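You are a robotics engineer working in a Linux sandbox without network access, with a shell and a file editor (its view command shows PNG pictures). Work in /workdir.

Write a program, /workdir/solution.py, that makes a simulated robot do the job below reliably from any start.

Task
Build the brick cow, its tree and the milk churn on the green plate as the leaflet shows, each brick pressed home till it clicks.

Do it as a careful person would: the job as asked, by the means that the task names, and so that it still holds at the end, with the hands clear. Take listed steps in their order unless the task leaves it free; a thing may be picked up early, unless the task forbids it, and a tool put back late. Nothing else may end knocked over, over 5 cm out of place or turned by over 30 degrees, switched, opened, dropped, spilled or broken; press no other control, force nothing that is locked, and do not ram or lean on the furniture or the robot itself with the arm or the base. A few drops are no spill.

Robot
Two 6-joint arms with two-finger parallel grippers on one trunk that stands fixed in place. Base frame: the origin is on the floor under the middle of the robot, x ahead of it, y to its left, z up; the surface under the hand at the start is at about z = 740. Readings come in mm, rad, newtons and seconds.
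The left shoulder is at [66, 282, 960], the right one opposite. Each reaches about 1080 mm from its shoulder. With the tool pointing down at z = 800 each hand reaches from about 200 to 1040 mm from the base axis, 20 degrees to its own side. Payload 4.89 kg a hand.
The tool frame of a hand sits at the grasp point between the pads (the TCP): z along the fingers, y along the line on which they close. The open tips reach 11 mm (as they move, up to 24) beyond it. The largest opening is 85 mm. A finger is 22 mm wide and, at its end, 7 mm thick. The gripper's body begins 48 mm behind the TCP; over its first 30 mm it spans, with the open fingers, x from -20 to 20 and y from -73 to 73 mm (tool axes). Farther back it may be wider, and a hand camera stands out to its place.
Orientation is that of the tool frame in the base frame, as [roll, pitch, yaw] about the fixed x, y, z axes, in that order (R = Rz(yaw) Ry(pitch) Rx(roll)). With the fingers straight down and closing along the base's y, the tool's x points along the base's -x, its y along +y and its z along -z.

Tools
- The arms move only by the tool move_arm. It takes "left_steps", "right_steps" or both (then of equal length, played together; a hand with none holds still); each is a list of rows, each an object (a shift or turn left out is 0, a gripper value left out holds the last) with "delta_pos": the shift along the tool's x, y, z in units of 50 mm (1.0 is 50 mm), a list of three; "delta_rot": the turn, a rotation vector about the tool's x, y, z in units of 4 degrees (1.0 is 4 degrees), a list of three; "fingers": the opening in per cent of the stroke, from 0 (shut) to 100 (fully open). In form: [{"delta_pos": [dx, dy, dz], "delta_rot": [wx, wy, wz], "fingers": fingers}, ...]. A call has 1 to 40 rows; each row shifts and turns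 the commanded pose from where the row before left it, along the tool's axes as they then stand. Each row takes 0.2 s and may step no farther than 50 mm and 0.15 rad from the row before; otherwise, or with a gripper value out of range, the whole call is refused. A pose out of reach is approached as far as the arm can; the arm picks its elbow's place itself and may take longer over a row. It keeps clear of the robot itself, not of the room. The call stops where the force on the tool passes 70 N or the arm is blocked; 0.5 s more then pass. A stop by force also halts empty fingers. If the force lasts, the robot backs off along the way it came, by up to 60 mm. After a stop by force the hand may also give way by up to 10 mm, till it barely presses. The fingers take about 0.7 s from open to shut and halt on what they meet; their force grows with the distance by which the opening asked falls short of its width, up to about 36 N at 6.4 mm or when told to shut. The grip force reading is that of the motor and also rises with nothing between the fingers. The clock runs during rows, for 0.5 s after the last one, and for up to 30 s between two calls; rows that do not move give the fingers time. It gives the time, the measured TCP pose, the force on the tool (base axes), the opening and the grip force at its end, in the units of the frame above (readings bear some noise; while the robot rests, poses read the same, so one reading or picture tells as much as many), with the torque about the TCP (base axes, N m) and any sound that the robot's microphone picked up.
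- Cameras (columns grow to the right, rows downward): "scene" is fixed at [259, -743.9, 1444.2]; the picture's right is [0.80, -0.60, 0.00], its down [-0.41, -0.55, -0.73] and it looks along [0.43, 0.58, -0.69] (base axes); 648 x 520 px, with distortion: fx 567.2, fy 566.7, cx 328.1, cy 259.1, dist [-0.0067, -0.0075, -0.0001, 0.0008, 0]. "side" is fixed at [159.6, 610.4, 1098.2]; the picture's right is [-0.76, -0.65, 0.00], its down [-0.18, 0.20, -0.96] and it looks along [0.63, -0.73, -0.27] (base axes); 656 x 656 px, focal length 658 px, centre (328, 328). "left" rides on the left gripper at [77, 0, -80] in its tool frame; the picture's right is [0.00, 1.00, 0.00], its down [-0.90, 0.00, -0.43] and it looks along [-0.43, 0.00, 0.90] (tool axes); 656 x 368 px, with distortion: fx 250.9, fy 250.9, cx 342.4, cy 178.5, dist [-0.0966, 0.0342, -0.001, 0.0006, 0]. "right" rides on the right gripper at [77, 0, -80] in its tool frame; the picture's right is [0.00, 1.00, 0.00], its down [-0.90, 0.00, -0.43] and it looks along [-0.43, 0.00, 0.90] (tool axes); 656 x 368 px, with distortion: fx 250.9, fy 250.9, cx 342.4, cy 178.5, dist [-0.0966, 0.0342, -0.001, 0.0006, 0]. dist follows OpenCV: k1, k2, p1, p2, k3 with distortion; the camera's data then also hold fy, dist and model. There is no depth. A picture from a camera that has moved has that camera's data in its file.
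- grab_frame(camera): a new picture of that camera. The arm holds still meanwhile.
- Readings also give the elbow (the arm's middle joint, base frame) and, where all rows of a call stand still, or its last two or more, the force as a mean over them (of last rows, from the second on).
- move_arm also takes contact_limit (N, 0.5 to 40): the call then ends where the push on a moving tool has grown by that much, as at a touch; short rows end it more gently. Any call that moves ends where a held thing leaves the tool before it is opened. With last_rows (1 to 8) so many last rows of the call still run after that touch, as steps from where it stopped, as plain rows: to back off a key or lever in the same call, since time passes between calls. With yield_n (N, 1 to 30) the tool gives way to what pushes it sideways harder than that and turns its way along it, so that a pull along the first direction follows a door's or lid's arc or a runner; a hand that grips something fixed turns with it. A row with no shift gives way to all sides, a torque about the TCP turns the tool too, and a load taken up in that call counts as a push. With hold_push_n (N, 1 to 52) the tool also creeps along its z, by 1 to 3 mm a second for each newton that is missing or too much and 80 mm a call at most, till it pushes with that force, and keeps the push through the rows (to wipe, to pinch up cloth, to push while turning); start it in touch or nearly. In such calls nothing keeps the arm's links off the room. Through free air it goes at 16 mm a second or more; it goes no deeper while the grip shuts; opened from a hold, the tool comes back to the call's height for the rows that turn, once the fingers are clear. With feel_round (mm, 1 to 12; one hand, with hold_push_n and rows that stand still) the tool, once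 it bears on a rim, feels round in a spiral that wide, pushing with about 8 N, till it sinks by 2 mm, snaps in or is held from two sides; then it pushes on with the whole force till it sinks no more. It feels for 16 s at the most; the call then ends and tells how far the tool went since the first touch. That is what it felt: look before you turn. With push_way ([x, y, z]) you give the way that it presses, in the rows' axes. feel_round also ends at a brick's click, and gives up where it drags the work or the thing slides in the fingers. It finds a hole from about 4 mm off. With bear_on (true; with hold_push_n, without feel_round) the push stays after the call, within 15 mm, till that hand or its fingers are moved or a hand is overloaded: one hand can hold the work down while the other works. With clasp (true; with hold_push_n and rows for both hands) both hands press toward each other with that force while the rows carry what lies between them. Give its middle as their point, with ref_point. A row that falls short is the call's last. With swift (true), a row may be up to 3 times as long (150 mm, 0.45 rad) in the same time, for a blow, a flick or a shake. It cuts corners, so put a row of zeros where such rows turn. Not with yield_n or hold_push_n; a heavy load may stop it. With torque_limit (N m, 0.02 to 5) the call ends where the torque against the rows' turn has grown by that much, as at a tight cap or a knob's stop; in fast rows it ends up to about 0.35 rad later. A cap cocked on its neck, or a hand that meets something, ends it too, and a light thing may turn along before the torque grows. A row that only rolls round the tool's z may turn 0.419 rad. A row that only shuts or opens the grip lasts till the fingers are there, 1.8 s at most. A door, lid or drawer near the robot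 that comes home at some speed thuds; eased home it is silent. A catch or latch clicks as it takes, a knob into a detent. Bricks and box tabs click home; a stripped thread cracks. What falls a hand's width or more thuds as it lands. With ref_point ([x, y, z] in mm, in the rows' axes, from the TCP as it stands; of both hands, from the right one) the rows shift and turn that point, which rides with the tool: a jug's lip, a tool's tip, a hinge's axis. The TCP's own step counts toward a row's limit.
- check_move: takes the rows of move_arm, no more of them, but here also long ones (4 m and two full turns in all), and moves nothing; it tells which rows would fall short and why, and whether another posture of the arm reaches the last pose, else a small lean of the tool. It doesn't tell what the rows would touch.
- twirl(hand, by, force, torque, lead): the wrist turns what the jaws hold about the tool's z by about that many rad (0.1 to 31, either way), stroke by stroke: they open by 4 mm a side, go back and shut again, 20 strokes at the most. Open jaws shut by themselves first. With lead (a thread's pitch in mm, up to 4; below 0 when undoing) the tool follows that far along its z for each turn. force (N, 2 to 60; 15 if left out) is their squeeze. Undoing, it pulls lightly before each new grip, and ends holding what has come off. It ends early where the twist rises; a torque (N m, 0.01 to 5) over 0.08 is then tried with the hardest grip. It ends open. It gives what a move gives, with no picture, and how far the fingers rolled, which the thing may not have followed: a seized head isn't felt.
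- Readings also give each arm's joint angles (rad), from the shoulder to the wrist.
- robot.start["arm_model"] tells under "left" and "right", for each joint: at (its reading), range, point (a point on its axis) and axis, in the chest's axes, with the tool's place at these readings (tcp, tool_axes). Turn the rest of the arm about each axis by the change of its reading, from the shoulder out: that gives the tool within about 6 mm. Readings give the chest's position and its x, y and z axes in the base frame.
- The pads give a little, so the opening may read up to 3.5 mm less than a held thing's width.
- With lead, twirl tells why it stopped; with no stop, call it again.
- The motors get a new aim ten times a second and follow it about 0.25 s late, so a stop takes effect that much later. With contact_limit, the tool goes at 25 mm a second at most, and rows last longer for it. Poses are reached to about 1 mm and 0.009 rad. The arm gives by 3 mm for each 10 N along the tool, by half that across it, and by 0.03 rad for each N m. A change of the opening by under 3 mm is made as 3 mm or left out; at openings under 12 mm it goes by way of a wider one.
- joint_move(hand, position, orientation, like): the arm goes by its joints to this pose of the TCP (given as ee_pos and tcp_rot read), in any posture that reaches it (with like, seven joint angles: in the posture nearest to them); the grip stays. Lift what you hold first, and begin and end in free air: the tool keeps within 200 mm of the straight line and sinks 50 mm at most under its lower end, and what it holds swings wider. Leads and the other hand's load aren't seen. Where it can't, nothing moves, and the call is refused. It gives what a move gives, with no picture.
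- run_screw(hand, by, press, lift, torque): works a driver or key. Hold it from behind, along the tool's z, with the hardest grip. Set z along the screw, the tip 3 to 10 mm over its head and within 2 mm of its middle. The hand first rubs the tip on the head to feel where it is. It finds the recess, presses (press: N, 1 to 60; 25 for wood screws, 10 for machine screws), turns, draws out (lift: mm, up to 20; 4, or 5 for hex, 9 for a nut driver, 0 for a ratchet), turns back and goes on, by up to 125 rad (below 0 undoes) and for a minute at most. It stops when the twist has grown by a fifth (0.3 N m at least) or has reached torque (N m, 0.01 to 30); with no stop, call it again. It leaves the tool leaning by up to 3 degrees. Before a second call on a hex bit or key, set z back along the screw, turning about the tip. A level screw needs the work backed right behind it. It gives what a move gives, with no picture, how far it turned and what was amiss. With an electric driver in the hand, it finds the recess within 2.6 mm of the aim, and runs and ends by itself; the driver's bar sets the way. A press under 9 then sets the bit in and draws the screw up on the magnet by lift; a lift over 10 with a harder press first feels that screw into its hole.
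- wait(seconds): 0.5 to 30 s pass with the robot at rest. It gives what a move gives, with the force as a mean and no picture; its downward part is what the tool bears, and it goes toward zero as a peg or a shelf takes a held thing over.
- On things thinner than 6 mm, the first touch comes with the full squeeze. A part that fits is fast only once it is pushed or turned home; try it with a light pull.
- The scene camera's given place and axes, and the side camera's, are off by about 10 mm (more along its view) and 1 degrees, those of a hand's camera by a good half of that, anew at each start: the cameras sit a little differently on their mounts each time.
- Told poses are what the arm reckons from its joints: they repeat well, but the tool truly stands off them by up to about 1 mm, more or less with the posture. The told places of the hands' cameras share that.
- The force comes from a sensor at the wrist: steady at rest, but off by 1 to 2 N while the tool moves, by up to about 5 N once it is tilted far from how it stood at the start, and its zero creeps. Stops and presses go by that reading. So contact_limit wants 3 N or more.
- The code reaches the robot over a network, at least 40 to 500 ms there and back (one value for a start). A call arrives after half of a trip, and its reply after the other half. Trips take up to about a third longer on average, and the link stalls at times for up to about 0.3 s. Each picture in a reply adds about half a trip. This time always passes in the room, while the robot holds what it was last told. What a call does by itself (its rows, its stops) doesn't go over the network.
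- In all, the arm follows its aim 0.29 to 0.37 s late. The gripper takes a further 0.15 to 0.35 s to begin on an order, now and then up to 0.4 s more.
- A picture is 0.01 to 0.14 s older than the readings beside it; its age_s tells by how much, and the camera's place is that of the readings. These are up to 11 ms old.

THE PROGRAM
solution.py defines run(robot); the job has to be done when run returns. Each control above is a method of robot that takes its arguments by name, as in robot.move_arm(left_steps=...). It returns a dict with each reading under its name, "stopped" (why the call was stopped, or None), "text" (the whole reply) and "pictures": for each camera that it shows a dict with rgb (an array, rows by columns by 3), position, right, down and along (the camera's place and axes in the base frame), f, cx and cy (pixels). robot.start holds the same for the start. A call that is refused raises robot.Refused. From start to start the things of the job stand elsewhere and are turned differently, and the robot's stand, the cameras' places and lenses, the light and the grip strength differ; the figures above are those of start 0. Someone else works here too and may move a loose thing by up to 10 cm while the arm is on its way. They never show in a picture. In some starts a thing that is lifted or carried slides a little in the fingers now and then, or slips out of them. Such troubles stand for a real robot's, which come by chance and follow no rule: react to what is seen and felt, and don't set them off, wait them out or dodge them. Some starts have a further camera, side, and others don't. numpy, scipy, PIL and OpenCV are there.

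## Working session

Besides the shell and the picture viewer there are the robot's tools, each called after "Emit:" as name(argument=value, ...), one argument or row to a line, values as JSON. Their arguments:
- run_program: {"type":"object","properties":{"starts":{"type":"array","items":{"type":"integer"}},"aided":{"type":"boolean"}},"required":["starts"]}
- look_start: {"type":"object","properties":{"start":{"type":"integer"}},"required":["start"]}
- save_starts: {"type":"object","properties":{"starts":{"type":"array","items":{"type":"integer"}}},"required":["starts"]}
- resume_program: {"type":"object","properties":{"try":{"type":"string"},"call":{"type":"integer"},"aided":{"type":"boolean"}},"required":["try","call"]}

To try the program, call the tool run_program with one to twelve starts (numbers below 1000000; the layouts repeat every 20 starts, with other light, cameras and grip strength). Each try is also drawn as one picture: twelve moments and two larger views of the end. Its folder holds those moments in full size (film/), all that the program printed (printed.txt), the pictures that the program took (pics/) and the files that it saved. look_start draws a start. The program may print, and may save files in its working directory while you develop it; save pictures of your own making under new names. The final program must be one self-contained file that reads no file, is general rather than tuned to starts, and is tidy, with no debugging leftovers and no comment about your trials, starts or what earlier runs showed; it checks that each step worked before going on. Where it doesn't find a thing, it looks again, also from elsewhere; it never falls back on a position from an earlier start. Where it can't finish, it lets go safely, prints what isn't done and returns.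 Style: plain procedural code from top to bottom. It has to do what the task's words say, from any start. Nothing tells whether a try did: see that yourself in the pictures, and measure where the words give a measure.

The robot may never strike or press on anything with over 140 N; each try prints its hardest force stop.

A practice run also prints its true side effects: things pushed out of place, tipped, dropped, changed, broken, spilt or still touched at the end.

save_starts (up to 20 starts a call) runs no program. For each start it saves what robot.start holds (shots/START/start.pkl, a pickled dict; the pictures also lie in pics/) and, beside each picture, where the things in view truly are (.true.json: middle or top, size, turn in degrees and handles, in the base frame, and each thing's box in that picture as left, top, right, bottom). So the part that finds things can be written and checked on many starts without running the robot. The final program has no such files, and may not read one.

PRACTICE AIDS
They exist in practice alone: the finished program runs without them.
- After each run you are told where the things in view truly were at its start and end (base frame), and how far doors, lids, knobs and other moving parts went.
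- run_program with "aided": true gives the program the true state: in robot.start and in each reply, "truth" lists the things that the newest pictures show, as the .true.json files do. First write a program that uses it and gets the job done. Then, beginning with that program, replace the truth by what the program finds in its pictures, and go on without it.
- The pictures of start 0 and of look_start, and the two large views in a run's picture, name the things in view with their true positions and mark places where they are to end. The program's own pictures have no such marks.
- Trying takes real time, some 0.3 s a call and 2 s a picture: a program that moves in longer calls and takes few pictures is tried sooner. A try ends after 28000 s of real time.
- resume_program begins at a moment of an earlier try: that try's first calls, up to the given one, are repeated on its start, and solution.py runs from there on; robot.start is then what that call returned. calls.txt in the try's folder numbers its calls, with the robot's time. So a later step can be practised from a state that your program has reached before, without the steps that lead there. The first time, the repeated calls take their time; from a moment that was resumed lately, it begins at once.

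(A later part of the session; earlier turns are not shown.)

Emit:
run_program(
  starts=[1,4,5,6,9,11,13,14],
  aided=true,
)

```text
start 1: the program ran to its end; ended at 925 s after 610 calls; force stops 0; side effects: none; picture: runs/019_start1/film.png
truly, at the start (base frame, mm): green base plate middle [757.0, -238.0, 745.0], turned -7.0 degrees; black two-by-two brick middle [842.0, 183.0, 752.0], turned 177.0 degrees; black two-by-two brick middle [734.0, -591.0, 752.0], turned -116.0 degrees; white two-by-two brick middle [608.0, -173.0, 752.0], turned 91.0 degrees; white two-by-two brick middle [547.0, 126.0, 752.0], turned -177.0 degrees; white two-by-six brick middle [687.0, 190.0, 752.0], turned -93.0 degrees; brown two-by-two brick middle [566.0, 208.0, 752.0], turned 122.0 degrees; white two-by-two brick middle [819.0, 81.0, 752.0], turned -118.0 degrees; brown two-by-three brick middle [541.0, -53.0, 752.0], turned -41.0 degrees; white two-by-four building plate middle [523.0, -156.0, 745.0], turned -87.0 degrees; red two-by-three brick middle [694.0, 42.0, 752.0], turned -20.0 degrees; white two-by-four brick middle [538.0, -470.0, 752.0], turned -89.0 degrees; brown two-by-four brick middle [615.0, 382.0, 752.0], turned -73.0 degrees; pink two-by-two sloped brick middle [516.0, -378.0, 752.0], turned -147.0 degrees; yellow round brick middle [717.0, -347.0, 752.0], turned 152.0 degrees; yellow round brick middle [683.0, -365.0, 752.0], turned 88.0 degrees
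truly, at the end (base frame, mm): green base plate middle [758.0, -238.0, 745.0], turned -7.0 degrees; black two-by-two brick middle [778.0, -208.0, 758.0], turned 173.0 degrees; black two-by-two brick middle [842.0, -216.0, 758.0], turned -97.0 degrees; white two-by-two brick middle [842.0, -216.0, 777.0], turned 83.0 degrees; white two-by-two brick middle [547.0, 126.0, 752.0], turned -177.0 degrees; white two-by-six brick middle [687.0, 190.0, 752.0], turned -93.0 degrees; brown two-by-two brick middle [579.0, -229.0, 752.0], turned 121.0 degrees; white two-by-two brick middle [653.0, -441.0, 752.0], turned 148.0 degrees; brown two-by-three brick middle [541.0, -53.0, 752.0], turned -41.0 degrees; white two-by-four building plate middle [523.0, -156.0, 745.0], turned -87.0 degrees; red two-by-three brick middle [694.0, 42.0, 752.0], turned -20.0 degrees; white two-by-four brick middle [538.0, -470.0, 752.0], turned -89.0 degrees; brown two-by-four brick middle [615.0, 382.0, 752.0], turned -73.0 degrees; pink two-by-two sloped brick middle [738.0, -522.0, 752.0], turned -98.0 degrees; yellow round brick middle [842.0, -192.0, 761.0], turned -144.0 degrees; yellow round brick middle [683.0, -365.0, 752.0], turned 88.0 degrees
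white 2x2/part/80; grey round/tilt/12; pink slope/tilt/46; brown 2x2/cow/59; yellow round/cow/FAIL
The cow, the tree and the churn are built.
calls 611 real s 587

start 4: the program ran to its end; ended at 1181 s after 807 calls; force stops 0; side effects: none; picture: runs/019_start4/film.png
truly, at the start (base frame, mm): green base plate middle [558.0, -150.0, 745.0], turned -89.0 degrees; black two-by-two brick middle [698.0, -210.0, 752.0], turned 148.0 degrees; black two-by-two brick middle [451.0, -384.0, 752.0], turned -39.0 degrees; white two-by-two brick middle [427.0, -80.0, 752.0], turned 155.0 degrees; white two-by-two brick middle [675.0, -147.0, 752.0], turned -173.0 degrees; white two-by-six brick middle [495.0, 225.0, 752.0], turned 81.0 degrees; brown two-by-two brick middle [684.0, -10.0, 752.0], turned -132.0 degrees; white two-by-two brick middle [630.0, 69.0, 752.0], turned -178.0 degrees; brown two-by-three brick middle [692.0, 217.0, 752.0], turned -9.0 degrees; white two-by-four building plate middle [435.0, 388.0, 745.0], turned -142.0 degrees; red two-by-three brick middle [485.0, 47.0, 752.0], turned 178.0 degrees; white two-by-four brick middle [631.0, -324.0, 752.0], turned -10.0 degrees; brown two-by-four brick middle [518.0, 350.0, 752.0], turned 118.0 degrees; pink two-by-two sloped brick middle [599.0, -465.0, 752.0], turned 134.0 degrees; yellow round brick middle [531.0, -295.0, 752.0], turned 142.0 degrees; yellow round brick middle [589.0, -592.0, 752.0], turned 85.0 degrees
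truly, at the end (base frame, mm): green base plate middle [558.0, -153.0, 745.0], turned -89.0 degrees; black two-by-two brick middle [590.0, -168.0, 758.0], turned -179.0 degrees; black two-by-two brick middle [592.0, -232.0, 758.0], turned 1.0 degrees; white two-by-two brick middle [591.0, -200.0, 816.0], turned -179.0 degrees; white two-by-two brick middle [592.0, -232.0, 777.0], turned -179.0 degrees; white two-by-six brick middle [591.0, -200.0, 796.0], turned 91.0 degrees; brown two-by-two brick middle [592.0, -232.0, 816.0], turned -179.0 degrees; white two-by-two brick middle [590.0, -168.0, 777.0], turned -179.0 degrees; brown two-by-three brick middle [590.0, -160.0, 816.0], turned -88.0 degrees; white two-by-four building plate middle [592.0, -216.0, 829.0], turned 92.0 degrees; red two-by-three brick middle [590.0, -160.0, 835.0], turned 92.0 degrees; white two-by-four brick middle [631.0, -324.0, 752.0], turned -10.0 degrees; brown two-by-four brick middle [518.0, 350.0, 752.0], turned 118.0 degrees; pink two-by-two sloped brick middle [719.0, -124.0, 752.0], turned -12.0 degrees; yellow round brick middle [531.0, -295.0, 752.0], turned 142.0 degrees; yellow round brick middle [655.0, 2.0, 752.0], turned -117.0 degrees
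yellow round/tilt/131; grey round/tilt/12; brown round/tilt/133; brown round/tilt/12; brown round/plate/47; lime 4x4 plate/part/49; pink slope/cow/46
The cow, the tree and the churn are built.
calls 808 real s 694

start 5: the program ran to its end; ended at 986 s after 615 calls; force stops 0; side effects: none; picture: runs/019_start5/film.png
truly, at the start (base frame, mm): green base plate middle [845.0, -119.0, 745.0], turned -117.0 degrees; black two-by-two brick middle [707.0, -11.0, 752.0], turned 95.0 degrees; black two-by-two brick middle [820.0, -315.0, 752.0], turned 153.0 degrees; white two-by-two brick middle [757.0, -601.0, 752.0], turned -29.0 degrees; white two-by-two brick middle [672.0, 285.0, 752.0], turned -172.0 degrees; white two-by-six brick middle [960.0, 198.0, 752.0], turned -4.0 degrees; brown two-by-two brick middle [758.0, 78.0, 752.0], turned -80.0 degrees; white two-by-two brick middle [815.0, 126.0, 752.0], turned -14.0 degrees; brown two-by-three brick middle [817.0, 245.0, 752.0], turned 65.0 degrees; white two-by-four building plate middle [836.0, 378.0, 745.0], turned 107.0 degrees; red two-by-three brick middle [894.0, 92.0, 752.0], turned 53.0 degrees; white two-by-four brick middle [742.0, -305.0, 752.0], turned 5.0 degrees; brown two-by-four brick middle [646.0, 111.0, 752.0], turned -33.0 degrees; pink two-by-two sloped brick middle [888.0, -270.0, 752.0], turned -111.0 degrees; yellow round brick middle [674.0, -456.0, 752.0], turned -172.0 degrees; yellow round brick middle [723.0, -460.0, 752.0], turned -91.0 degrees
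truly, at the end (base frame, mm): green base plate middle [844.0, -118.0, 745.0], turned -118.0 degrees; black two-by-two brick middle [853.0, -33.0, 758.0], turned 62.0 degrees; black two-by-two brick middle [823.0, -89.0, 758.0], turned 152.0 degrees; white two-by-two brick middle [853.0, -33.0, 777.0], turned -28.0 degrees; white two-by-two brick middle [838.0, -61.0, 816.0], turned -118.0 degrees; white two-by-six brick middle [838.0, -61.0, 797.0], turned 62.0 degrees; brown two-by-two brick middle [853.0, -33.0, 816.0], turned -118.0 degrees; white two-by-two brick middle [823.0, -89.0, 777.0], turned -28.0 degrees; brown two-by-three brick middle [820.0, -96.0, 816.0], turned 62.0 degrees; white two-by-four building plate middle [836.0, 378.0, 745.0], turned 107.0 degrees; red two-by-three brick middle [820.0, -97.0, 835.0], turned 62.0 degrees; white two-by-four brick middle [742.0, -305.0, 752.0], turned 5.0 degrees; brown two-by-four brick middle [646.0, 111.0, 752.0], turned -33.0 degrees; pink two-by-two sloped brick middle [907.0, 67.0, 752.0], turned -173.0 degrees; yellow round brick middle [858.0, -96.0, 762.0], turned 169.0 degrees; yellow round brick middle [723.0, -460.0, 752.0], turned -91.0 degrees
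brown round/plate/82; pink slope/edge/47; yellow round/plate/FAIL
The cow, the tree and the churn are built.
calls 616 real s 548

start 6: the program ran to its end; ended at 1199 s after 802 calls; force stops 0; side effects: none; picture: runs/019_start6/film.png
truly, at the start (base frame, mm): green base plate middle [580.0, -152.0, 745.0], turned -89.0 degrees; black two-by-two brick middle [603.0, 363.0, 752.0], turned 40.0 degrees; black two-by-two brick middle [688.0, -230.0, 752.0], turned 75.0 degrees; white two-by-two brick middle [423.0, -235.0, 752.0], turned -179.0 degrees; white two-by-two brick middle [577.0, 49.0, 752.0], turned -60.0 degrees; white two-by-six brick middle [667.0, 229.0, 752.0], turned 3.0 degrees; brown two-by-two brick middle [603.0, -15.0, 752.0], turned -138.0 degrees; white two-by-two brick middle [503.0, 214.0, 752.0], turned -2.0 degrees; brown two-by-three brick middle [505.0, 116.0, 752.0], turned 12.0 degrees; white two-by-four building plate middle [456.0, 320.0, 745.0], turned -83.0 degrees; red two-by-three brick middle [502.0, -14.0, 752.0], turned -98.0 degrees; white two-by-four brick middle [471.0, -382.0, 752.0], turned 27.0 degrees; brown two-by-four brick middle [417.0, -69.0, 752.0], turned -85.0 degrees; pink two-by-two sloped brick middle [512.0, -535.0, 752.0], turned 122.0 degrees; yellow round brick middle [683.0, -316.0, 752.0], turned 174.0 degrees; yellow round brick middle [429.0, -137.0, 752.0], turned 32.0 degrees
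truly, at the end (base frame, mm): green base plate middle [580.0, -152.0, 745.0], turned -89.0 degrees; black two-by-two brick middle [613.0, -168.0, 758.0], turned 1.0 degrees; black two-by-two brick middle [614.0, -232.0, 758.0], turned 91.0 degrees; white two-by-two brick middle [613.0, -200.0, 816.0], turned -179.0 degrees; white two-by-two brick middle [613.0, -168.0, 777.0], turned 1.0 degrees; white two-by-six brick middle [613.0, -200.0, 797.0], turned -89.0 degrees; brown two-by-two brick middle [614.0, -232.0, 816.0], turned -89.0 degrees; white two-by-two brick middle [614.0, -232.0, 777.0], turned 1.0 degrees; brown two-by-three brick middle [505.0, 116.0, 752.0], turned 12.0 degrees; white two-by-four building plate middle [564.0, -410.0, 772.0], turned -99.0 degrees; red two-by-three brick middle [502.0, -14.0, 752.0], turned -98.0 degrees; white two-by-four brick middle [471.0, -382.0, 752.0], turned 27.0 degrees; brown two-by-four brick middle [655.0, -344.0, 752.0], turned -45.0 degrees; pink two-by-two sloped brick middle [512.0, -535.0, 752.0], turned 122.0 degrees; yellow round brick middle [439.0, -70.0, 752.0], turned -114.0 degrees; yellow round brick middle [429.0, -137.0, 752.0], turned 32.0 degrees
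lime 4x4 plate/edge/46; lime 2x2/cow/96; brown 2x4/tilt/45; yellow round/cow/47; white 2x4 plate/part/FAIL
The cow, the tree and the churn are built.
calls 803 real s 693

start 9: the program ran to its end; ended at 1671 s after 885 calls; force stops 0; side effects: none; picture: runs/019_start9/film.png
truly, at the start (base frame, mm): green base plate middle [600.0, -33.0, 745.0], turned -165.0 degrees; black two-by-two brick middle [658.0, 100.0, 752.0], turned -71.0 degrees; black two-by-two brick middle [758.0, -1.0, 752.0], turned -51.0 degrees; white two-by-two brick middle [562.0, -165.0, 752.0], turned -118.0 degrees; white two-by-two brick middle [820.0, 433.0, 752.0], turned -102.0 degrees; white two-by-six brick middle [835.0, -72.0, 752.0], turned 178.0 degrees; brown two-by-two brick middle [628.0, 166.0, 752.0], turned -76.0 degrees; white two-by-two brick middle [550.0, 485.0, 752.0], turned 165.0 degrees; brown two-by-three brick middle [576.0, 101.0, 752.0], turned -169.0 degrees; white two-by-four building plate middle [881.0, 139.0, 745.0], turned -29.0 degrees; red two-by-three brick middle [754.0, 134.0, 752.0], turned 47.0 degrees; white two-by-four brick middle [582.0, -264.0, 752.0], turned 101.0 degrees; brown two-by-four brick middle [733.0, 401.0, 752.0], turned 17.0 degrees; pink two-by-two sloped brick middle [691.0, -287.0, 752.0], turned -69.0 degrees; yellow round brick middle [522.0, -221.0, 752.0], turned 38.0 degrees; yellow round brick middle [532.0, -277.0, 752.0], turned -78.0 degrees
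truly, at the end (base frame, mm): green base plate middle [599.0, -31.0, 745.0], turned -166.0 degrees; black two-by-two brick middle [669.0, 19.0, 758.0], turned -76.0 degrees; black two-by-two brick middle [607.0, 4.0, 758.0], turned -76.0 degrees; white two-by-two brick middle [669.0, 19.0, 777.0], turned -76.0 degrees; white two-by-two brick middle [607.0, 4.0, 777.0], turned -76.0 degrees; white two-by-six brick middle [638.0, 11.0, 797.0], turned -166.0 degrees; brown two-by-two brick middle [669.0, 19.0, 816.0], turned -76.0 degrees; white two-by-two brick middle [638.0, 11.0, 816.0], turned -166.0 degrees; brown two-by-three brick middle [599.0, 2.0, 816.0], turned -166.0 degrees; white two-by-four building plate middle [654.0, 15.0, 829.0], turned 14.0 degrees; red two-by-three brick middle [599.0, 2.0, 835.0], turned 14.0 degrees; white two-by-four brick middle [592.0, 0.0, 854.0], turned -166.0 degrees; brown two-by-four brick middle [566.0, 138.0, 752.0], turned -36.0 degrees; pink two-by-two sloped brick middle [691.0, -287.0, 752.0], turned -69.0 degrees; yellow round brick middle [522.0, -221.0, 752.0], turned 38.0 degrees; yellow round brick middle [510.0, 76.0, 752.0], turned -43.0 degrees
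brown round/tilt/47; brown 2x4/tilt/47; brown 2x4/cow/46; brown round/cow/81; grey round/plate/47; yellow round/cow/98; yellow round/tilt/116
The cow, the tree and the churn are built.
calls 886 real s 833

start 11: the program ran to its end; ended at 1370 s after 825 calls; force stops 0; side effects: none; picture: runs/019_start11/film.png
truly, at the start (base frame, mm): green base plate middle [586.0, -73.0, 745.0], turned -87.0 degrees; black two-by-two brick middle [453.0, -99.0, 752.0], turned -77.0 degrees; black two-by-two brick middle [752.0, 23.0, 752.0], turned -99.0 degrees; white two-by-two brick middle [670.0, -301.0, 752.0], turned 119.0 degrees; white two-by-two brick middle [508.0, 126.0, 752.0], turned -102.0 degrees; white two-by-six brick middle [537.0, 248.0, 752.0], turned -81.0 degrees; brown two-by-two brick middle [551.0, 391.0, 752.0], turned 20.0 degrees; white two-by-two brick middle [488.0, 461.0, 752.0], turned -66.0 degrees; brown two-by-three brick middle [468.0, 239.0, 752.0], turned 143.0 degrees; white two-by-four building plate middle [681.0, 111.0, 745.0], turned 11.0 degrees; red two-by-three brick middle [845.0, 190.0, 752.0], turned -50.0 degrees; white two-by-four brick middle [508.0, -543.0, 752.0], turned 87.0 degrees; brown two-by-four brick middle [815.0, 282.0, 752.0], turned 173.0 degrees; pink two-by-two sloped brick middle [581.0, -352.0, 752.0], turned -74.0 degrees; yellow round brick middle [693.0, -151.0, 752.0], turned 107.0 degrees; yellow round brick middle [714.0, -402.0, 752.0], turned 31.0 degrees
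truly, at the end (base frame, mm): green base plate middle [587.0, -75.0, 745.0], turned -87.0 degrees; black two-by-two brick middle [619.0, -89.0, 758.0], turned -177.0 degrees; black two-by-two brick middle [623.0, -153.0, 758.0], turned -87.0 degrees; white two-by-two brick middle [623.0, -153.0, 777.0], turned 93.0 degrees; white two-by-two brick middle [619.0, -89.0, 777.0], turned -177.0 degrees; white two-by-six brick middle [621.0, -121.0, 797.0], turned -87.0 degrees; brown two-by-two brick middle [623.0, -153.0, 816.0], turned 3.0 degrees; white two-by-two brick middle [621.0, -121.0, 816.0], turned -177.0 degrees; brown two-by-three brick middle [619.0, -81.0, 816.0], turned 93.0 degrees; white two-by-four building plate middle [684.0, 190.0, 745.0], turned -178.0 degrees; red two-by-three brick middle [619.0, -81.0, 835.0], turned -87.0 degrees; white two-by-four brick middle [586.0, -218.0, 752.0], turned -43.0 degrees; brown two-by-four brick middle [719.0, -240.0, 752.0], turned 168.0 degrees; pink two-by-two sloped brick middle [581.0, -352.0, 752.0], turned -74.0 degrees; yellow round brick middle [693.0, -151.0, 752.0], turned 107.0 degrees; yellow round brick middle [714.0, -402.0, 752.0], turned 31.0 degrees
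grey round/cow/80; brown round/cow/46; lime 4x4 plate/part/145; lime 4x4 plate/cow/46; white 2x4/tilt/12; brown 2x4/plate/83; white 2x4/cow/12
The cow, the tree and the churn are built.
calls 826 real s 726

start 13: the program ran to its end; ended at 777 s after 519 calls; force stops 0; side effects: none; picture: runs/019_start13/film.png
truly, at the start (base frame, mm): green base plate middle [724.0, -218.0, 745.0], turned -7.0 degrees; black two-by-two brick middle [514.0, 86.0, 752.0], turned 32.0 degrees; black two-by-two brick middle [781.0, -106.0, 752.0], turned -148.0 degrees; white two-by-two brick middle [543.0, -370.0, 752.0], turned -45.0 degrees; white two-by-two brick middle [621.0, 198.0, 752.0], turned 24.0 degrees; white two-by-six brick middle [686.0, 11.0, 752.0], turned -138.0 degrees; brown two-by-two brick middle [557.0, -11.0, 752.0], turned 137.0 degrees; white two-by-two brick middle [623.0, 129.0, 752.0], turned -22.0 degrees; brown two-by-three brick middle [574.0, -177.0, 752.0], turned 22.0 degrees; white two-by-four building plate middle [710.0, 199.0, 745.0], turned -105.0 degrees; red two-by-three brick middle [568.0, -90.0, 752.0], turned 127.0 degrees; white two-by-four brick middle [834.0, -500.0, 752.0], turned -164.0 degrees; brown two-by-four brick middle [816.0, 164.0, 752.0], turned 53.0 degrees; pink two-by-two sloped brick middle [606.0, -650.0, 752.0], turned -87.0 degrees; yellow round brick middle [670.0, -331.0, 752.0], turned -119.0 degrees; yellow round brick middle [517.0, -248.0, 752.0], turned 63.0 degrees
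truly, at the end (base frame, mm): green base plate middle [716.0, -221.0, 745.0], turned -6.0 degrees; black two-by-two brick middle [799.0, -198.0, 758.0], turned -6.0 degrees; black two-by-two brick middle [735.0, -191.0, 758.0], turned 174.0 degrees; white two-by-two brick middle [735.0, -191.0, 777.0], turned -6.0 degrees; white two-by-two brick middle [799.0, -197.0, 777.0], turned -6.0 degrees; white two-by-six brick middle [767.0, -194.0, 797.0], turned 174.0 degrees; brown two-by-two brick middle [557.0, -11.0, 752.0], turned 137.0 degrees; white two-by-two brick middle [623.0, 129.0, 752.0], turned -22.0 degrees; brown two-by-three brick middle [574.0, -177.0, 752.0], turned 22.0 degrees; white two-by-four building plate middle [710.0, 199.0, 745.0], turned -105.0 degrees; red two-by-three brick middle [568.0, -90.0, 752.0], turned 127.0 degrees; white two-by-four brick middle [834.0, -500.0, 752.0], turned -164.0 degrees; brown two-by-four brick middle [816.0, 164.0, 752.0], turned 53.0 degrees; pink two-by-two sloped brick middle [715.0, -61.0, 752.0], turned -112.0 degrees; yellow round brick middle [590.0, -466.0, 752.0], turned -152.0 degrees; yellow round brick middle [517.0, -248.0, 752.0], turned 63.0 degrees
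lime 4x4 plate/tilt/12; grey round/cow/46; pink slope/tilt/81; lime 2x2/cow/46; yellow round/tilt/12; brown round/cow/48
The cow, the tree and the churn are built.
calls 520 real s 466

start 14: the program ran to its end; ended at 1339 s after 899 calls; force stops 1, the hardest at 83 N; side effects: none; picture: runs/019_start14/film.png
truly, at the start (base frame, mm): green base plate middle [545.0, -100.0, 745.0], turned -174.0 degrees; black two-by-two brick middle [671.0, 230.0, 752.0], turned 113.0 degrees; black two-by-two brick middle [513.0, 75.0, 752.0], turned 76.0 degrees; white two-by-two brick middle [551.0, -319.0, 752.0], turned 172.0 degrees; white two-by-two brick middle [519.0, 372.0, 752.0], turned 96.0 degrees; white two-by-six brick middle [678.0, 81.0, 752.0], turned 14.0 degrees; brown two-by-two brick middle [570.0, 240.0, 752.0], turned 172.0 degrees; white two-by-two brick middle [482.0, 429.0, 752.0], turned -10.0 degrees; brown two-by-three brick middle [498.0, 231.0, 752.0], turned -162.0 degrees; white two-by-four building plate middle [426.0, 89.0, 745.0], turned 15.0 degrees; red two-by-three brick middle [585.0, 66.0, 752.0], turned -59.0 degrees; white two-by-four brick middle [457.0, -281.0, 752.0], turned -153.0 degrees; brown two-by-four brick middle [739.0, 218.0, 752.0], turned 78.0 degrees; pink two-by-two sloped brick middle [464.0, -487.0, 752.0], turned 105.0 degrees; yellow round brick middle [700.0, -305.0, 752.0], turned -95.0 degrees; yellow round brick middle [524.0, -496.0, 752.0], turned -155.0 degrees
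truly, at the end (base frame, mm): green base plate middle [682.0, 50.0, 745.0], turned 173.0 degrees; black two-by-two brick middle [718.0, 78.0, 758.0], turned 83.0 degrees; black two-by-two brick middle [649.0, 142.0, 771.0], turned 137.0 degrees; white two-by-two brick middle [563.0, 142.0, 760.0], turned -95.0 degrees; white two-by-two brick middle [649.0, 142.0, 752.0], turned 47.0 degrees; white two-by-six brick middle [582.0, 141.0, 763.0], turned 86.0 degrees; brown two-by-two brick middle [565.0, 174.0, 758.0], turned -94.0 degrees; white two-by-two brick middle [598.0, 108.0, 767.0], turned 86.0 degrees; brown two-by-three brick middle [560.0, 103.0, 762.0], turned -94.0 degrees; white two-by-four building plate middle [551.0, 159.0, 758.0], turned 86.0 degrees; red two-by-three brick middle [540.0, 104.0, 760.0], turned -96.0 degrees; white two-by-four brick middle [520.0, 98.0, 758.0], turned -96.0 degrees; brown two-by-four brick middle [739.0, 218.0, 752.0], turned 78.0 degrees; pink two-by-two sloped brick middle [464.0, -487.0, 752.0], turned 105.0 degrees; yellow round brick middle [700.0, -305.0, 752.0], turned -95.0 degrees; yellow round brick middle [524.0, -496.0, 752.0], turned -155.0 degrees
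Not done: white 2x4, brown 2x4, pink slope, yellow round, yellow round, brown round, grey round, brown round, lime 4x4 plate, lime 2x2, a joint that came loose
calls 900 real s 786
```

```bash
cd /workdir && grep -nE "PLAN|\*|pop|reply.*(force|block|thud|left the)" runs/019_start14/trace.txt | sed 's/\.00\b//g' | cut -c1-175 | head -60
```

```text
4:81|99 PLAN 0 black 2x2 right direct 0.38 at [513 75] grasp [0 0 0] tilt 0
17:100|148 PLAN 1 black 2x2 left direct 0.82 at [670 229] grasp [0 0 0] tilt 0
31:122|182 PLAN 2 white 2x2 left direct 0.40 at [519 372] grasp [0 0 0] tilt 0
47:148|219 PLAN 3 white 2x2 left direct 0.43 at [482 429] grasp [0 0 -90.01] tilt 0
60:168|250 PLAN 4 white 2x6 left direct 0.07 at [678 81] grasp [0 0 0] tilt 0
80:199|291 PLAN 5 brown 2x2 left direct 0.40 at [569 239] grasp [0 0 -90.01] tilt 0
93:218|317 PLAN 6 white 2x2 right direct 0.88 at [550 -319] grasp [0 0 -90.01] tilt 0
106:238|349 PLAN 7 brown 2x3 right direct 0.60 at [498 230] grasp [8 0 0] tilt 0
118:256|376 PLAN 8 red 2x3 right direct 0.59 at [585 65] grasp [0 0 0] tilt 0
132:277|410 PLAN 9 white 2x4 plate right direct 1.14 at [425 89] grasp [0 0 0] tilt 0
147:298|441 PLAN 10 white 2x4 right direct 0.41 at [457 -281] grasp [8 0 0] tilt 0
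157:313|462 reply pop None
160:318|470 *missed right [-0.34 0.01 -4.57 -0 -0 0] [557.56 -68.44 877.13] [-0.80 1 12.20]
163:321|473 *missed right [-0.08 -0.57 5.63 -0 -0 0] [557.56 -68.44 892.13] [0.30 0.30 -2]
164:321|473 *firm up {'click': 12, 'pop': 1} 1
165:321|473 *no click white 2x4
169:328|482 *no click from above white 2x4
170:328|482 PLAN 10 white 2x4 right direct 0.38 at [541.81 -69.57] grasp [8 0 0] tilt 0
172:330|483 *search [541.81 -69.57]
174:342|494 *voted white 2x4 [530.77 -67.88 863.63] 1.29
176:354|515 *lying white 2x4 [530.77 -63.88 859.63] 5.66 misfit 1.33 centre [551.02 -63.05 853.92] up [-0 0.06 1] x [-1 -0.09 0]
177:354|515 *righting left width 31.80 approach [0.01 -0.06 -1] release [-0 -0 -1] up [0 0 1] at [559.96 70 739.73]
179:359|531 reply pop, pop None
181:361|535 reply click, pop, pop stopped in row 9 (left hand): the force on the tool passed its limit at 83 
182:362|536 reply pop, pop, click, click, click None
183:362|536 *missed left [0.24 4.04 -8.88 -0.02 0.01 -0] [560 70 811.92] [-2.60 0.10 7.30]
184:363|538 reply pop None
185:364|539 reply None stopped in row 3 (left hand): the force on the tool changed by as much as w
187:367|543 reply None stopped in row 3 (left hand): the force on the tool changed by as much as w
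190:383|563 *voted white 2x4 [748 82 767.63] 5.55
192:395|585 *lying white 2x4 [744 82 775.63] 7.93 misfit 18.76 centre [750.77 79.49 765.39] up [1 0.09 -0.03] x [0.02 0.05 1]
193:395|585 *righting left width 31.80 approach [-0.49 -0.09 -0.86] release [0.53 -0.46 -0.71] up [0.22 -0.19 0.96] at [705.64 65.12 748.74]
196:402|604 reply None stopped in row 7 (left hand): the force on the tool changed by as much as w
198:405|610 reply pop stopped in row 11 (left hand): the force on the tool changed by as much as 
200:408|616 reply None stopped in row 13 (left hand): the force on the tool changed by as much as 
203:423|632 *voted white 2x4 [576 142 763.63] 3.86
205:435|653 *lying white 2x4 [572 142 775.63] 9.74 misfit 69.37 centre [574.90 111.55 776.57] up [-0.27 -0.95 -0.12] x [0.96 -0.26 -0.14]
207:487|712 *voted white 2x4 [596 110 767.63] 8.40
209:499|740 *lying white 2x4 [592 110 779.63] 8.27 misfit 66.69 centre [578.81 116.40 774.89] up [0.21 0.27 -0.94] x [0.98 -0.09 0.19]
211:551|798 *voted white 2x4 [600 106 763.63] 8.61
213:563|829 *lying white 2x4 [572 142 779.63] 8.68 misfit 69.73 centre [557.31 158.47 761.48] up [-0.99 0.07 -0.10] x [-0.08 -0.99 0.08]
214:563|829 *voted brown round [560 86 767.63] 5.94
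216:575|852 *lying brown round [560 86 767.63] 5.95 misfit 48.71 centre [557.94 103.67 775.52] up [0.09 0.98 0.15] x [0.01 -0.15 0.99]
217:575|852 *righting left width 31.50 approach [-0.06 -0.70 -0.71] release [0.04 0.50 -0.87] up [0.01 0.11 0.99] at [560.66 97.33 741.39]
218:578|859 reply None stopped in row 4 (left hand): the force on the tool changed by as much as w
221:593|876 *voted white 2x4 [632 154 763.63] 5.57
223:605|897 *lying white 2x4 [632 154 767.63] 10.84 misfit 33.20 centre [646.76 142.44 758.70] up [-0.09 -0.08 -0.99] x [-0.73 0.68 0.01]
224:605|897 *righting left width 31.80 approach [-0.58 0.42 -0.70] release [0.52 -0.48 -0.71] up [0.74 -0.68 -0.01] at [639.26 150.68 771.74]
227:612|917 reply None stopped in row 13 (left hand): the force on the tool changed by as much as 
230:627|933 *voted white 2x4 [576 142 763.63] 3.85
232:639|953 *lying white 2x4 [588 106 779.63] 9.75 misfit 67.48 centre [576.80 109.82 771.06] up [-0.26 -0.96 -0.06] x [0.96 -0.26 0]
233:639|953 *voted grey round [576 142 763.63] 3.85
235:651|976 *lying grey round [588 106 779.63] 9.74 misfit 95.27 centre [591.23 102.85 777.09] up [0.92 -0.25 -0.31] x [0.24 0.97 -0.05]
236:651|976 *no plan white 2x4
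238:703|1035 *voted white 2x4 [596 110 767.63] 8.22
240:715|1063 *lying white 2x4 [592 110 779.63] 8.23 misfit 64.98 centre [577.69 114.44 772.67] up [0.17 0.19 -0.97] x [0.98 -0.12 0.15]
242:767|1123 *voted white 2x4 [596 110 767.63] 8.25
244:779|1151 *lying white 2x4 [592 110 779.63] 8.30 misfit 64.73 centre [577.75 114.72 773.26] up [0.15 0.19 -0.97] x [0.98 -0.13 0.13]
246:831|1209 *voted white 2x4 [596 106 767.63] 8.55
248:843|1239 *lying white 2x4 [572 142 779.63] 8.71 misfit 68.62 centre [557.63 158.08 761.85] up [-0.99 0.08 -0.11] x [-0.09 -0.99 0.10]
```

```bash
cd /workdir && sed -n '132,181p' runs/019_start14/trace.txt | sed 's/\.00\b//g' | cut -c1-190; cat dev/crop.py dev/cmd.py; ls runs/019_start14/pics | wc -l
```

```text
277|410 PLAN 9 white 2x4 plate right direct 1.14 at [425 89] grasp [0 0 0] tilt 0
279|413 sight white 2x4 plate scan 0.85 fit 1 moved [0.69 0.23 -0.50 -0.70]
283|419 gripped 31.70 45 off [0.07 0.23 0.63 0.13 -0.06 -0.07] seen [0.01 0.11 -0.27] 0.99 free [0.18 -0.16 -0.30]
286|426 held dx -0.06 [-0.02 -0.13] 0.99 free [0.16 -0.20 -0.35]
286|426 plate [0.04 -0.24 -0.17 0.01 -0.09 -0.07] scan 0.23 0.23 fit 0.95
286|426 rim 0
286|426 seat [-0.03 0.02 -0.01] 0.96
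289|429 hover [0.25 -0.12 7.72 0.14 0.12 0.24] 0.36 0
290|431  press 6 h 3.56 F 5.70 side [1.35 0.30] xy [0.26 -0.68]
291|432  press 8 h 3.36 F 10.10 side [2.08 0.45] xy [0.26 -0.68]
292|433  press 10 h 3.26 F 12.70 side [2.84 0.99] xy [0.15 -0.77]
293|434  press 12 h 3.06 F 16.40 side [3.89 1.41] xy [0.15 -0.78]
294|435  press 14 h 3.16 F 20.90 side [2.85 -0.18] xy [0.59 -0.41]
295|437 reply click None
295|437  press 16 h 0.06 F 20 side [4.11 1.51] xy [0.14 -0.79]
298|441 PLAN 10 white 2x4 right direct 0.41 at [457 -281] grasp [8 0 0] tilt 0
300|444 sight white 2x4 scan 0.90 fit 1 moved [0.12 0.08 -0.59 -1.05]
304|450 gripped 31.70 44.50 off [0.50 0.28 0.32 0.10 -0.09 -0.04] seen [0.42 0.16 -0.01] 0.99 free [0.36 0.17 -0.19]
307|455 held dx -0.03 [-0.04 -0.01] 0.97 free [0.32 0.24 -0.30]
307|455 plate [0.63 0.65 0.52 -0.07 -0.01 0.26] scan 0.48 0.48 fit 0.96
307|455 rim 0
307|455 seat [-0.08 0.14 0.05] 0.84
310|459 hover [-0.11 0.05 7.14 -0.19 0.31 0.18] 0.18 0
311|460  press 6 h 3.25 F 4.40 side [0.67 -0.45] xy [-0.04 -0.01]
312|461  press 8 h 2.95 F 8.80 side [1.74 0.06] xy [-0.04 -0.01]
313|462 reply pop None
313|462  press 10 h 2.55 F 12.70 side [2.52 0.70] xy [-0.05 -0.11]
315|465 reply click None
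318|470 *missed right [-0.34 0.01 -4.57 -0 -0 0] [557.56 -68.44 877.13] [-0.80 1 12.20]
319|471 reply click None
319|471  press 6 h 6.70 F 11.80 side [3.39 1.41] xy [0.10 -0.01]
321|473 *missed right [-0.08 -0.57 5.63 -0 -0 0] [557.56 -68.44 892.13] [0.30 0.30 -2]
321|473 *firm up {'click': 12, 'pop': 1} 1
321|473 *no click white 2x4
324|477  press 6 h 0.88 F -0.70 side [-0.22 -0.18] xy [-0.21 -0.15]
325|478  press 8 h -0.82 F -0.30 side [-0.37 0.34] xy [-0.21 -0.05]
326|479  press 10 h -3.02 F -0.50 side [-0.41 -0.06] xy [-0.22 -0.16]
328|482 *no click from above white 2x4
328|482 PLAN 10 white 2x4 right direct 0.38 at [541.81 -69.57] grasp [8 0 0] tilt 0
330|483 sight white 2x4 scan 0.73 fit 0.96 moved [9.51 6.26 -2.78 -0.17]
330|483 *search [541.81 -69.57]
342|494 stock 7 9 of 10 ['white 2x4']
342|494 *voted white 2x4 [530.77 -67.88 863.63] 1.29
354|515 truth white two-by-four brick [551.0, -63.0, 855.0] yaw -175 tilt 2 time 1.13
354|515 *lying white 2x4 [530.77 -63.88 859.63] 5.66 misfit 1.33 centre [551.02 -63.05 853.92] up [-0 0.06 1] x [-1 -0.09 0]
354|515 *righting left width 31.80 approach [0.01 -0.06 -1] release [-0 -0 -1] up [0 0 1] at [559.96 70 739.73]
358|529 reached [-0.18 -0.68 -0.31 0.26 -0.01 0.10]
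359|531 reply pop, pop None
359|531 pinched 31.70
361|535 reply click, pop, pop stopped in row 9 (left hand): the force on the tool passed its limit at 83 
import sys,pickle,glob,cv2,numpy as np
def pic(run,call):
    L=pickle.load(open(f'/workdir/runs/{run}/log.pkl','rb'))
    F=[f for f in sorted(glob.glob(f'/workdir/runs/{run}/pics/*.png'),key=lambda f:int(f.split('/')[-1].split('_')[0])) if '/000_' not in f]
    G=[i for i,l in enumerate(L) if l[0]=='grab_frame']
    k=max(j for j,g in enumerate(G) if g<=call)
    return cv2.imread(F[k])
if __name__=='__main__':
    x0,y0,x1,y1,z,cols=map(float,sys.argv[1].split(','));ims=[]
    for a in sys.argv[2:]:
        if ':' in a: run,a=a.split(':')
        im=cv2.resize(pic(run,int(a))[int(y0):int(y1),int(x0):int(x1)],None,fx=z,fy=z,interpolation=cv2.INTER_CUBIC)
        cv2.putText(im,a,(3,14),0,0.5,(255,0,255),1);ims.append(im)
    cols=int(cols)
    while len(ims)%cols: ims.append(0*ims[0])
    cv2.imwrite('/tmp/crop.png',np.vstack([np.hstack(ims[i:i+cols]) for i in range(0,len(ims),cols)]))
import pickle,sys,numpy as np
from scipy.spatial.transform import Rotation as R
def pose(r,h):
    T=np.eye(4);T[:3,3]=r[h+'_ee_pos'];T[:3,:3]=R.from_euler('xyz',r[h+'_tcp_rot']).as_matrix();return T
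def six(T): return np.r_[T[:3,3],np.degrees(R.from_matrix(T[:3,:3]).as_rotvec())]
def walk(run):
    L=pickle.load(open(f'/workdir/runs/{run}/log.pkl','rb'))
    C={h:pose(L[0][2],h) for h in('left','right')}
    for i,(n,kw,r) in enumerate(L):
        if n!='move_arm' or 'refused' in r: continue
        h='left' if 'left_steps' in kw else 'right'
        before=C[h].copy()
        for row in kw[h+'_steps']:
            D=np.eye(4);D[:3,3]=np.array(row.get('delta_pos',[0,0,0]))*50;D[:3,:3]=R.from_rotvec(np.radians(4)*np.array(row.get('delta_rot',[0,0,0]))).as_matrix()
            C[h]=C[h]@D
        if r['stopped']: C[h]=pose(r,h)
        yield i,h,kw,r,six(np.linalg.inv(before)@C[h]),six(np.linalg.inv(C[h])@pose(r,h))
if __name__=='__main__':
    np.set_printoptions(precision=2,suppress=True,linewidth=200)
    for i,h,kw,r,step,err in walk(sys.argv[1]):
        if int(sys.argv[2])<=i<=int(sys.argv[3]): print(i,h[0],len(kw[h+'_steps']),'step',step[[0,1,2,5]],'err',err,'F',np.array(r[h+'_wrist_force']))
656
```

```bash
cd /workdir && python3 dev/crop.py 130,0,560,368,1.2,3 019_start14:307 330 346 348 350 354 && sed -n '104,131p' runs/019_start14/trace.txt | sed 's/\.00\b//g' | cut -c1-150; python3 dev/cmd.py 019_start14 310 328
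```

```text
235|345 reply click None
235|345  press 12 h 0.90 F 12.80 side [1.06 -1.58] xy [-0.27 -0.19]
238|349 PLAN 7 brown 2x3 right direct 0.60 at [498 230] grasp [8 0 0] tilt 0
240|352 sight brown 2x3 scan 0.82 fit 0.99 moved [0.07 0.71 -0.44 -2.07]
244|358 gripped 31.70 44.80 off [0.44 0 -0.03 -0.09 -0.13 -0.27] seen [-0.15 0.17 0.03] 0.94 free [0.20 -0.24 -0.43]
247|364 held dx -0.02 [-0.03 0.12] 0.90 free [0.24 -0.31 -0.43]
247|364 plate [-0.27 0.67 0.11 0.02 0.02 0.01] scan 0.47 0.47 fit 0.98
247|364 rim 0
247|364 seat [0.10 0.04 0.02] 0.99
250|368 hover [0 -0.33 6.65 -0.06 -0.05 -0.07] 0.35 0.38
251|370  press 6 h 3.33 F 6.20 side [0.45 0.48] xy [-0.12 -0.17]
252|371  press 8 h 3.03 F 10 side [1.64 1.28] xy [-0.22 -0.16]
253|372 reply click None
253|372  press 10 h 0.33 F 8.70 side [1.41 0.99] xy [-0.43 -0.25]
256|376 PLAN 8 red 2x3 right direct 0.59 at [585 65] grasp [0 0 0] tilt 0
258|381 sight red 2x3 scan 0.78 fit 1 moved [0.89 0.14 -0.73 1.50]
262|387 gripped 31.70 45.80 off [-0.49 0.08 0.46 -0.10 -0.08 0.06] seen [0.45 0.11 -0.13] 0.92 free [0.01 0.47 0.11]
265|394 held dx -0.16 [-0 -0.07] 0.92 free [-0.24 0.59 0.01]
265|394 plate [-0.53 0.11 -0.24 0.06 -0.01 -0.21] scan 0.48 0.48 fit 0.95
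265|394 rim 0
265|394 seat [0.04 0.03 0.03] 0.90
268|399 hover [-0.28 0.58 6.74 -0.28 -0.23 0.18] 0.70 0
270|401 hover [0.21 -0.04 6.73 0.01 0.23 0.13] 0.24 0
271|403  press 6 h 3.37 F 4.70 side [0.76 0.55] xy [0.02 -0.12]
272|404  press 8 h 3.17 F 9.10 side [2.67 0.49] xy [0.02 -0.12]
273|405  press 10 h 3.07 F 13.10 side [3.43 1.03] xy [-0.38 -0.09]
274|406 reply click None
274|406  press 12 h 0.37 F 12.40 side [2.89 1.78] xy [-0.29 -0.11]
310 r 2 step [-0.01 -0.11  3.3   1.24] err [ 0.32 -0.59 -1.01  0.    0.1   0.15] F [ 0.7 -0.3  0.4]
311 r 3 step [-0.03  0.02  6.   -0.  ] err [ 0.34 -0.69 -3.21 -0.06 -0.02  0.15] F [0.  0.1 4.8]
312 r 2 step [-0.01  0.01  2.   -0.  ] err [ 0.34 -0.7  -4.91  0.06 -0.02  0.15] F [-1.  -0.5  9.2]
313 r 2 step [-0.01  0.01  2.   -0.  ] err [ 0.34 -0.6  -6.51  0.06 -0.02  0.15] F [-1.7 -1.2 13.1]
314 r 2 step [ 0.02 -0.02 -5.55 -0.  ] err [ 0.22 -0.6  -0.97 -0.06 -0.02  0.15] F [ 0.8 -0.1  0.6]
315 r 1 step [ 0.  0.  0. -0.] err [ 0.23 -0.7  -0.97 -0.06 -0.02  0.15] F [0.8 0.  0.3]
316 r 4 step [  0.14  -0.1  -32.    -0.  ] err [ 0.46 -0.72 -0.97 -0.06 -0.02  0.15] F [ 0.1  0.2 -0.3]
317 r 2 step [-7.33 -0.4  23.34  0.19] err [ 0.45 -0.58 -2.14 -0.28  0.08 -0.1 ] F [0.4 0.9 3.1]
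318 r 2 step [-0.03 -0.08  6.58  0.15] err [ 0.09 -0.64 -6.13 -0.27 -0.09  0.1 ] F [-0.8  1.  12.2]
319 r 3 step [ 0.01 -0.01  6.    0.  ] err [  0.17  -0.62 -11.83  -0.27  -0.09   0.1 ] F [-4.  -0.7 24. ]
320 r 2 step [-0.  0.  0.  0.] err [  0.17  -0.62 -11.83  -0.38  -0.09   0.1 ] F [-4.1 -0.9 23.8]
321 r 2 step [  0.31   0.02 -16.43  -0.05] err [ 0.03 -1.25 -0.49 -0.29 -0.09  0.21] F [ 0.3  0.3 -2. ]
322 r 2 step [  7.79   1.07 -15.83  -0.15] err [ 0.64 -0.74 -1.15  0.03  0.02  0.3 ] F [ 0.6 -0.1 -2. ]
323 r 2 step [-0.3  -0.26  6.34 -0.05] err [-0.02 -0.95 -0.79  0.08 -0.04  0.35] F [ 0.4  0.  -1.2]
324 r 3 step [-0.    0.01  6.   -0.  ] err [-0.04 -0.85 -0.69  0.08  0.08  0.35] F [ 0.6  0.2 -1.9]
325 r 2 step [-0.  0.  2. -0.] err [-0.03 -0.95 -0.99  0.08  0.08  0.35] F [ 0.8 -0.3 -1.5]
326 r 2 step [-0.  0.  2. -0.] err [-0.04 -0.84 -0.79  0.08 -0.04  0.35] F [ 0.8  0.1 -1.7]
327 r 2 step [ 0.   -0.01 -3.   -0.  ] err [-0.12 -1.05 -0.59  0.08 -0.04  0.35] F [ 0.8  0.2 -3. ]
328 r 2 step [  0.18  -0.07 -22.02  -0.05] err [ 0.87 -1.52 -0.88  0.18  0.08  0.4 ] F [ 0.4  0.9 -1.9]
```

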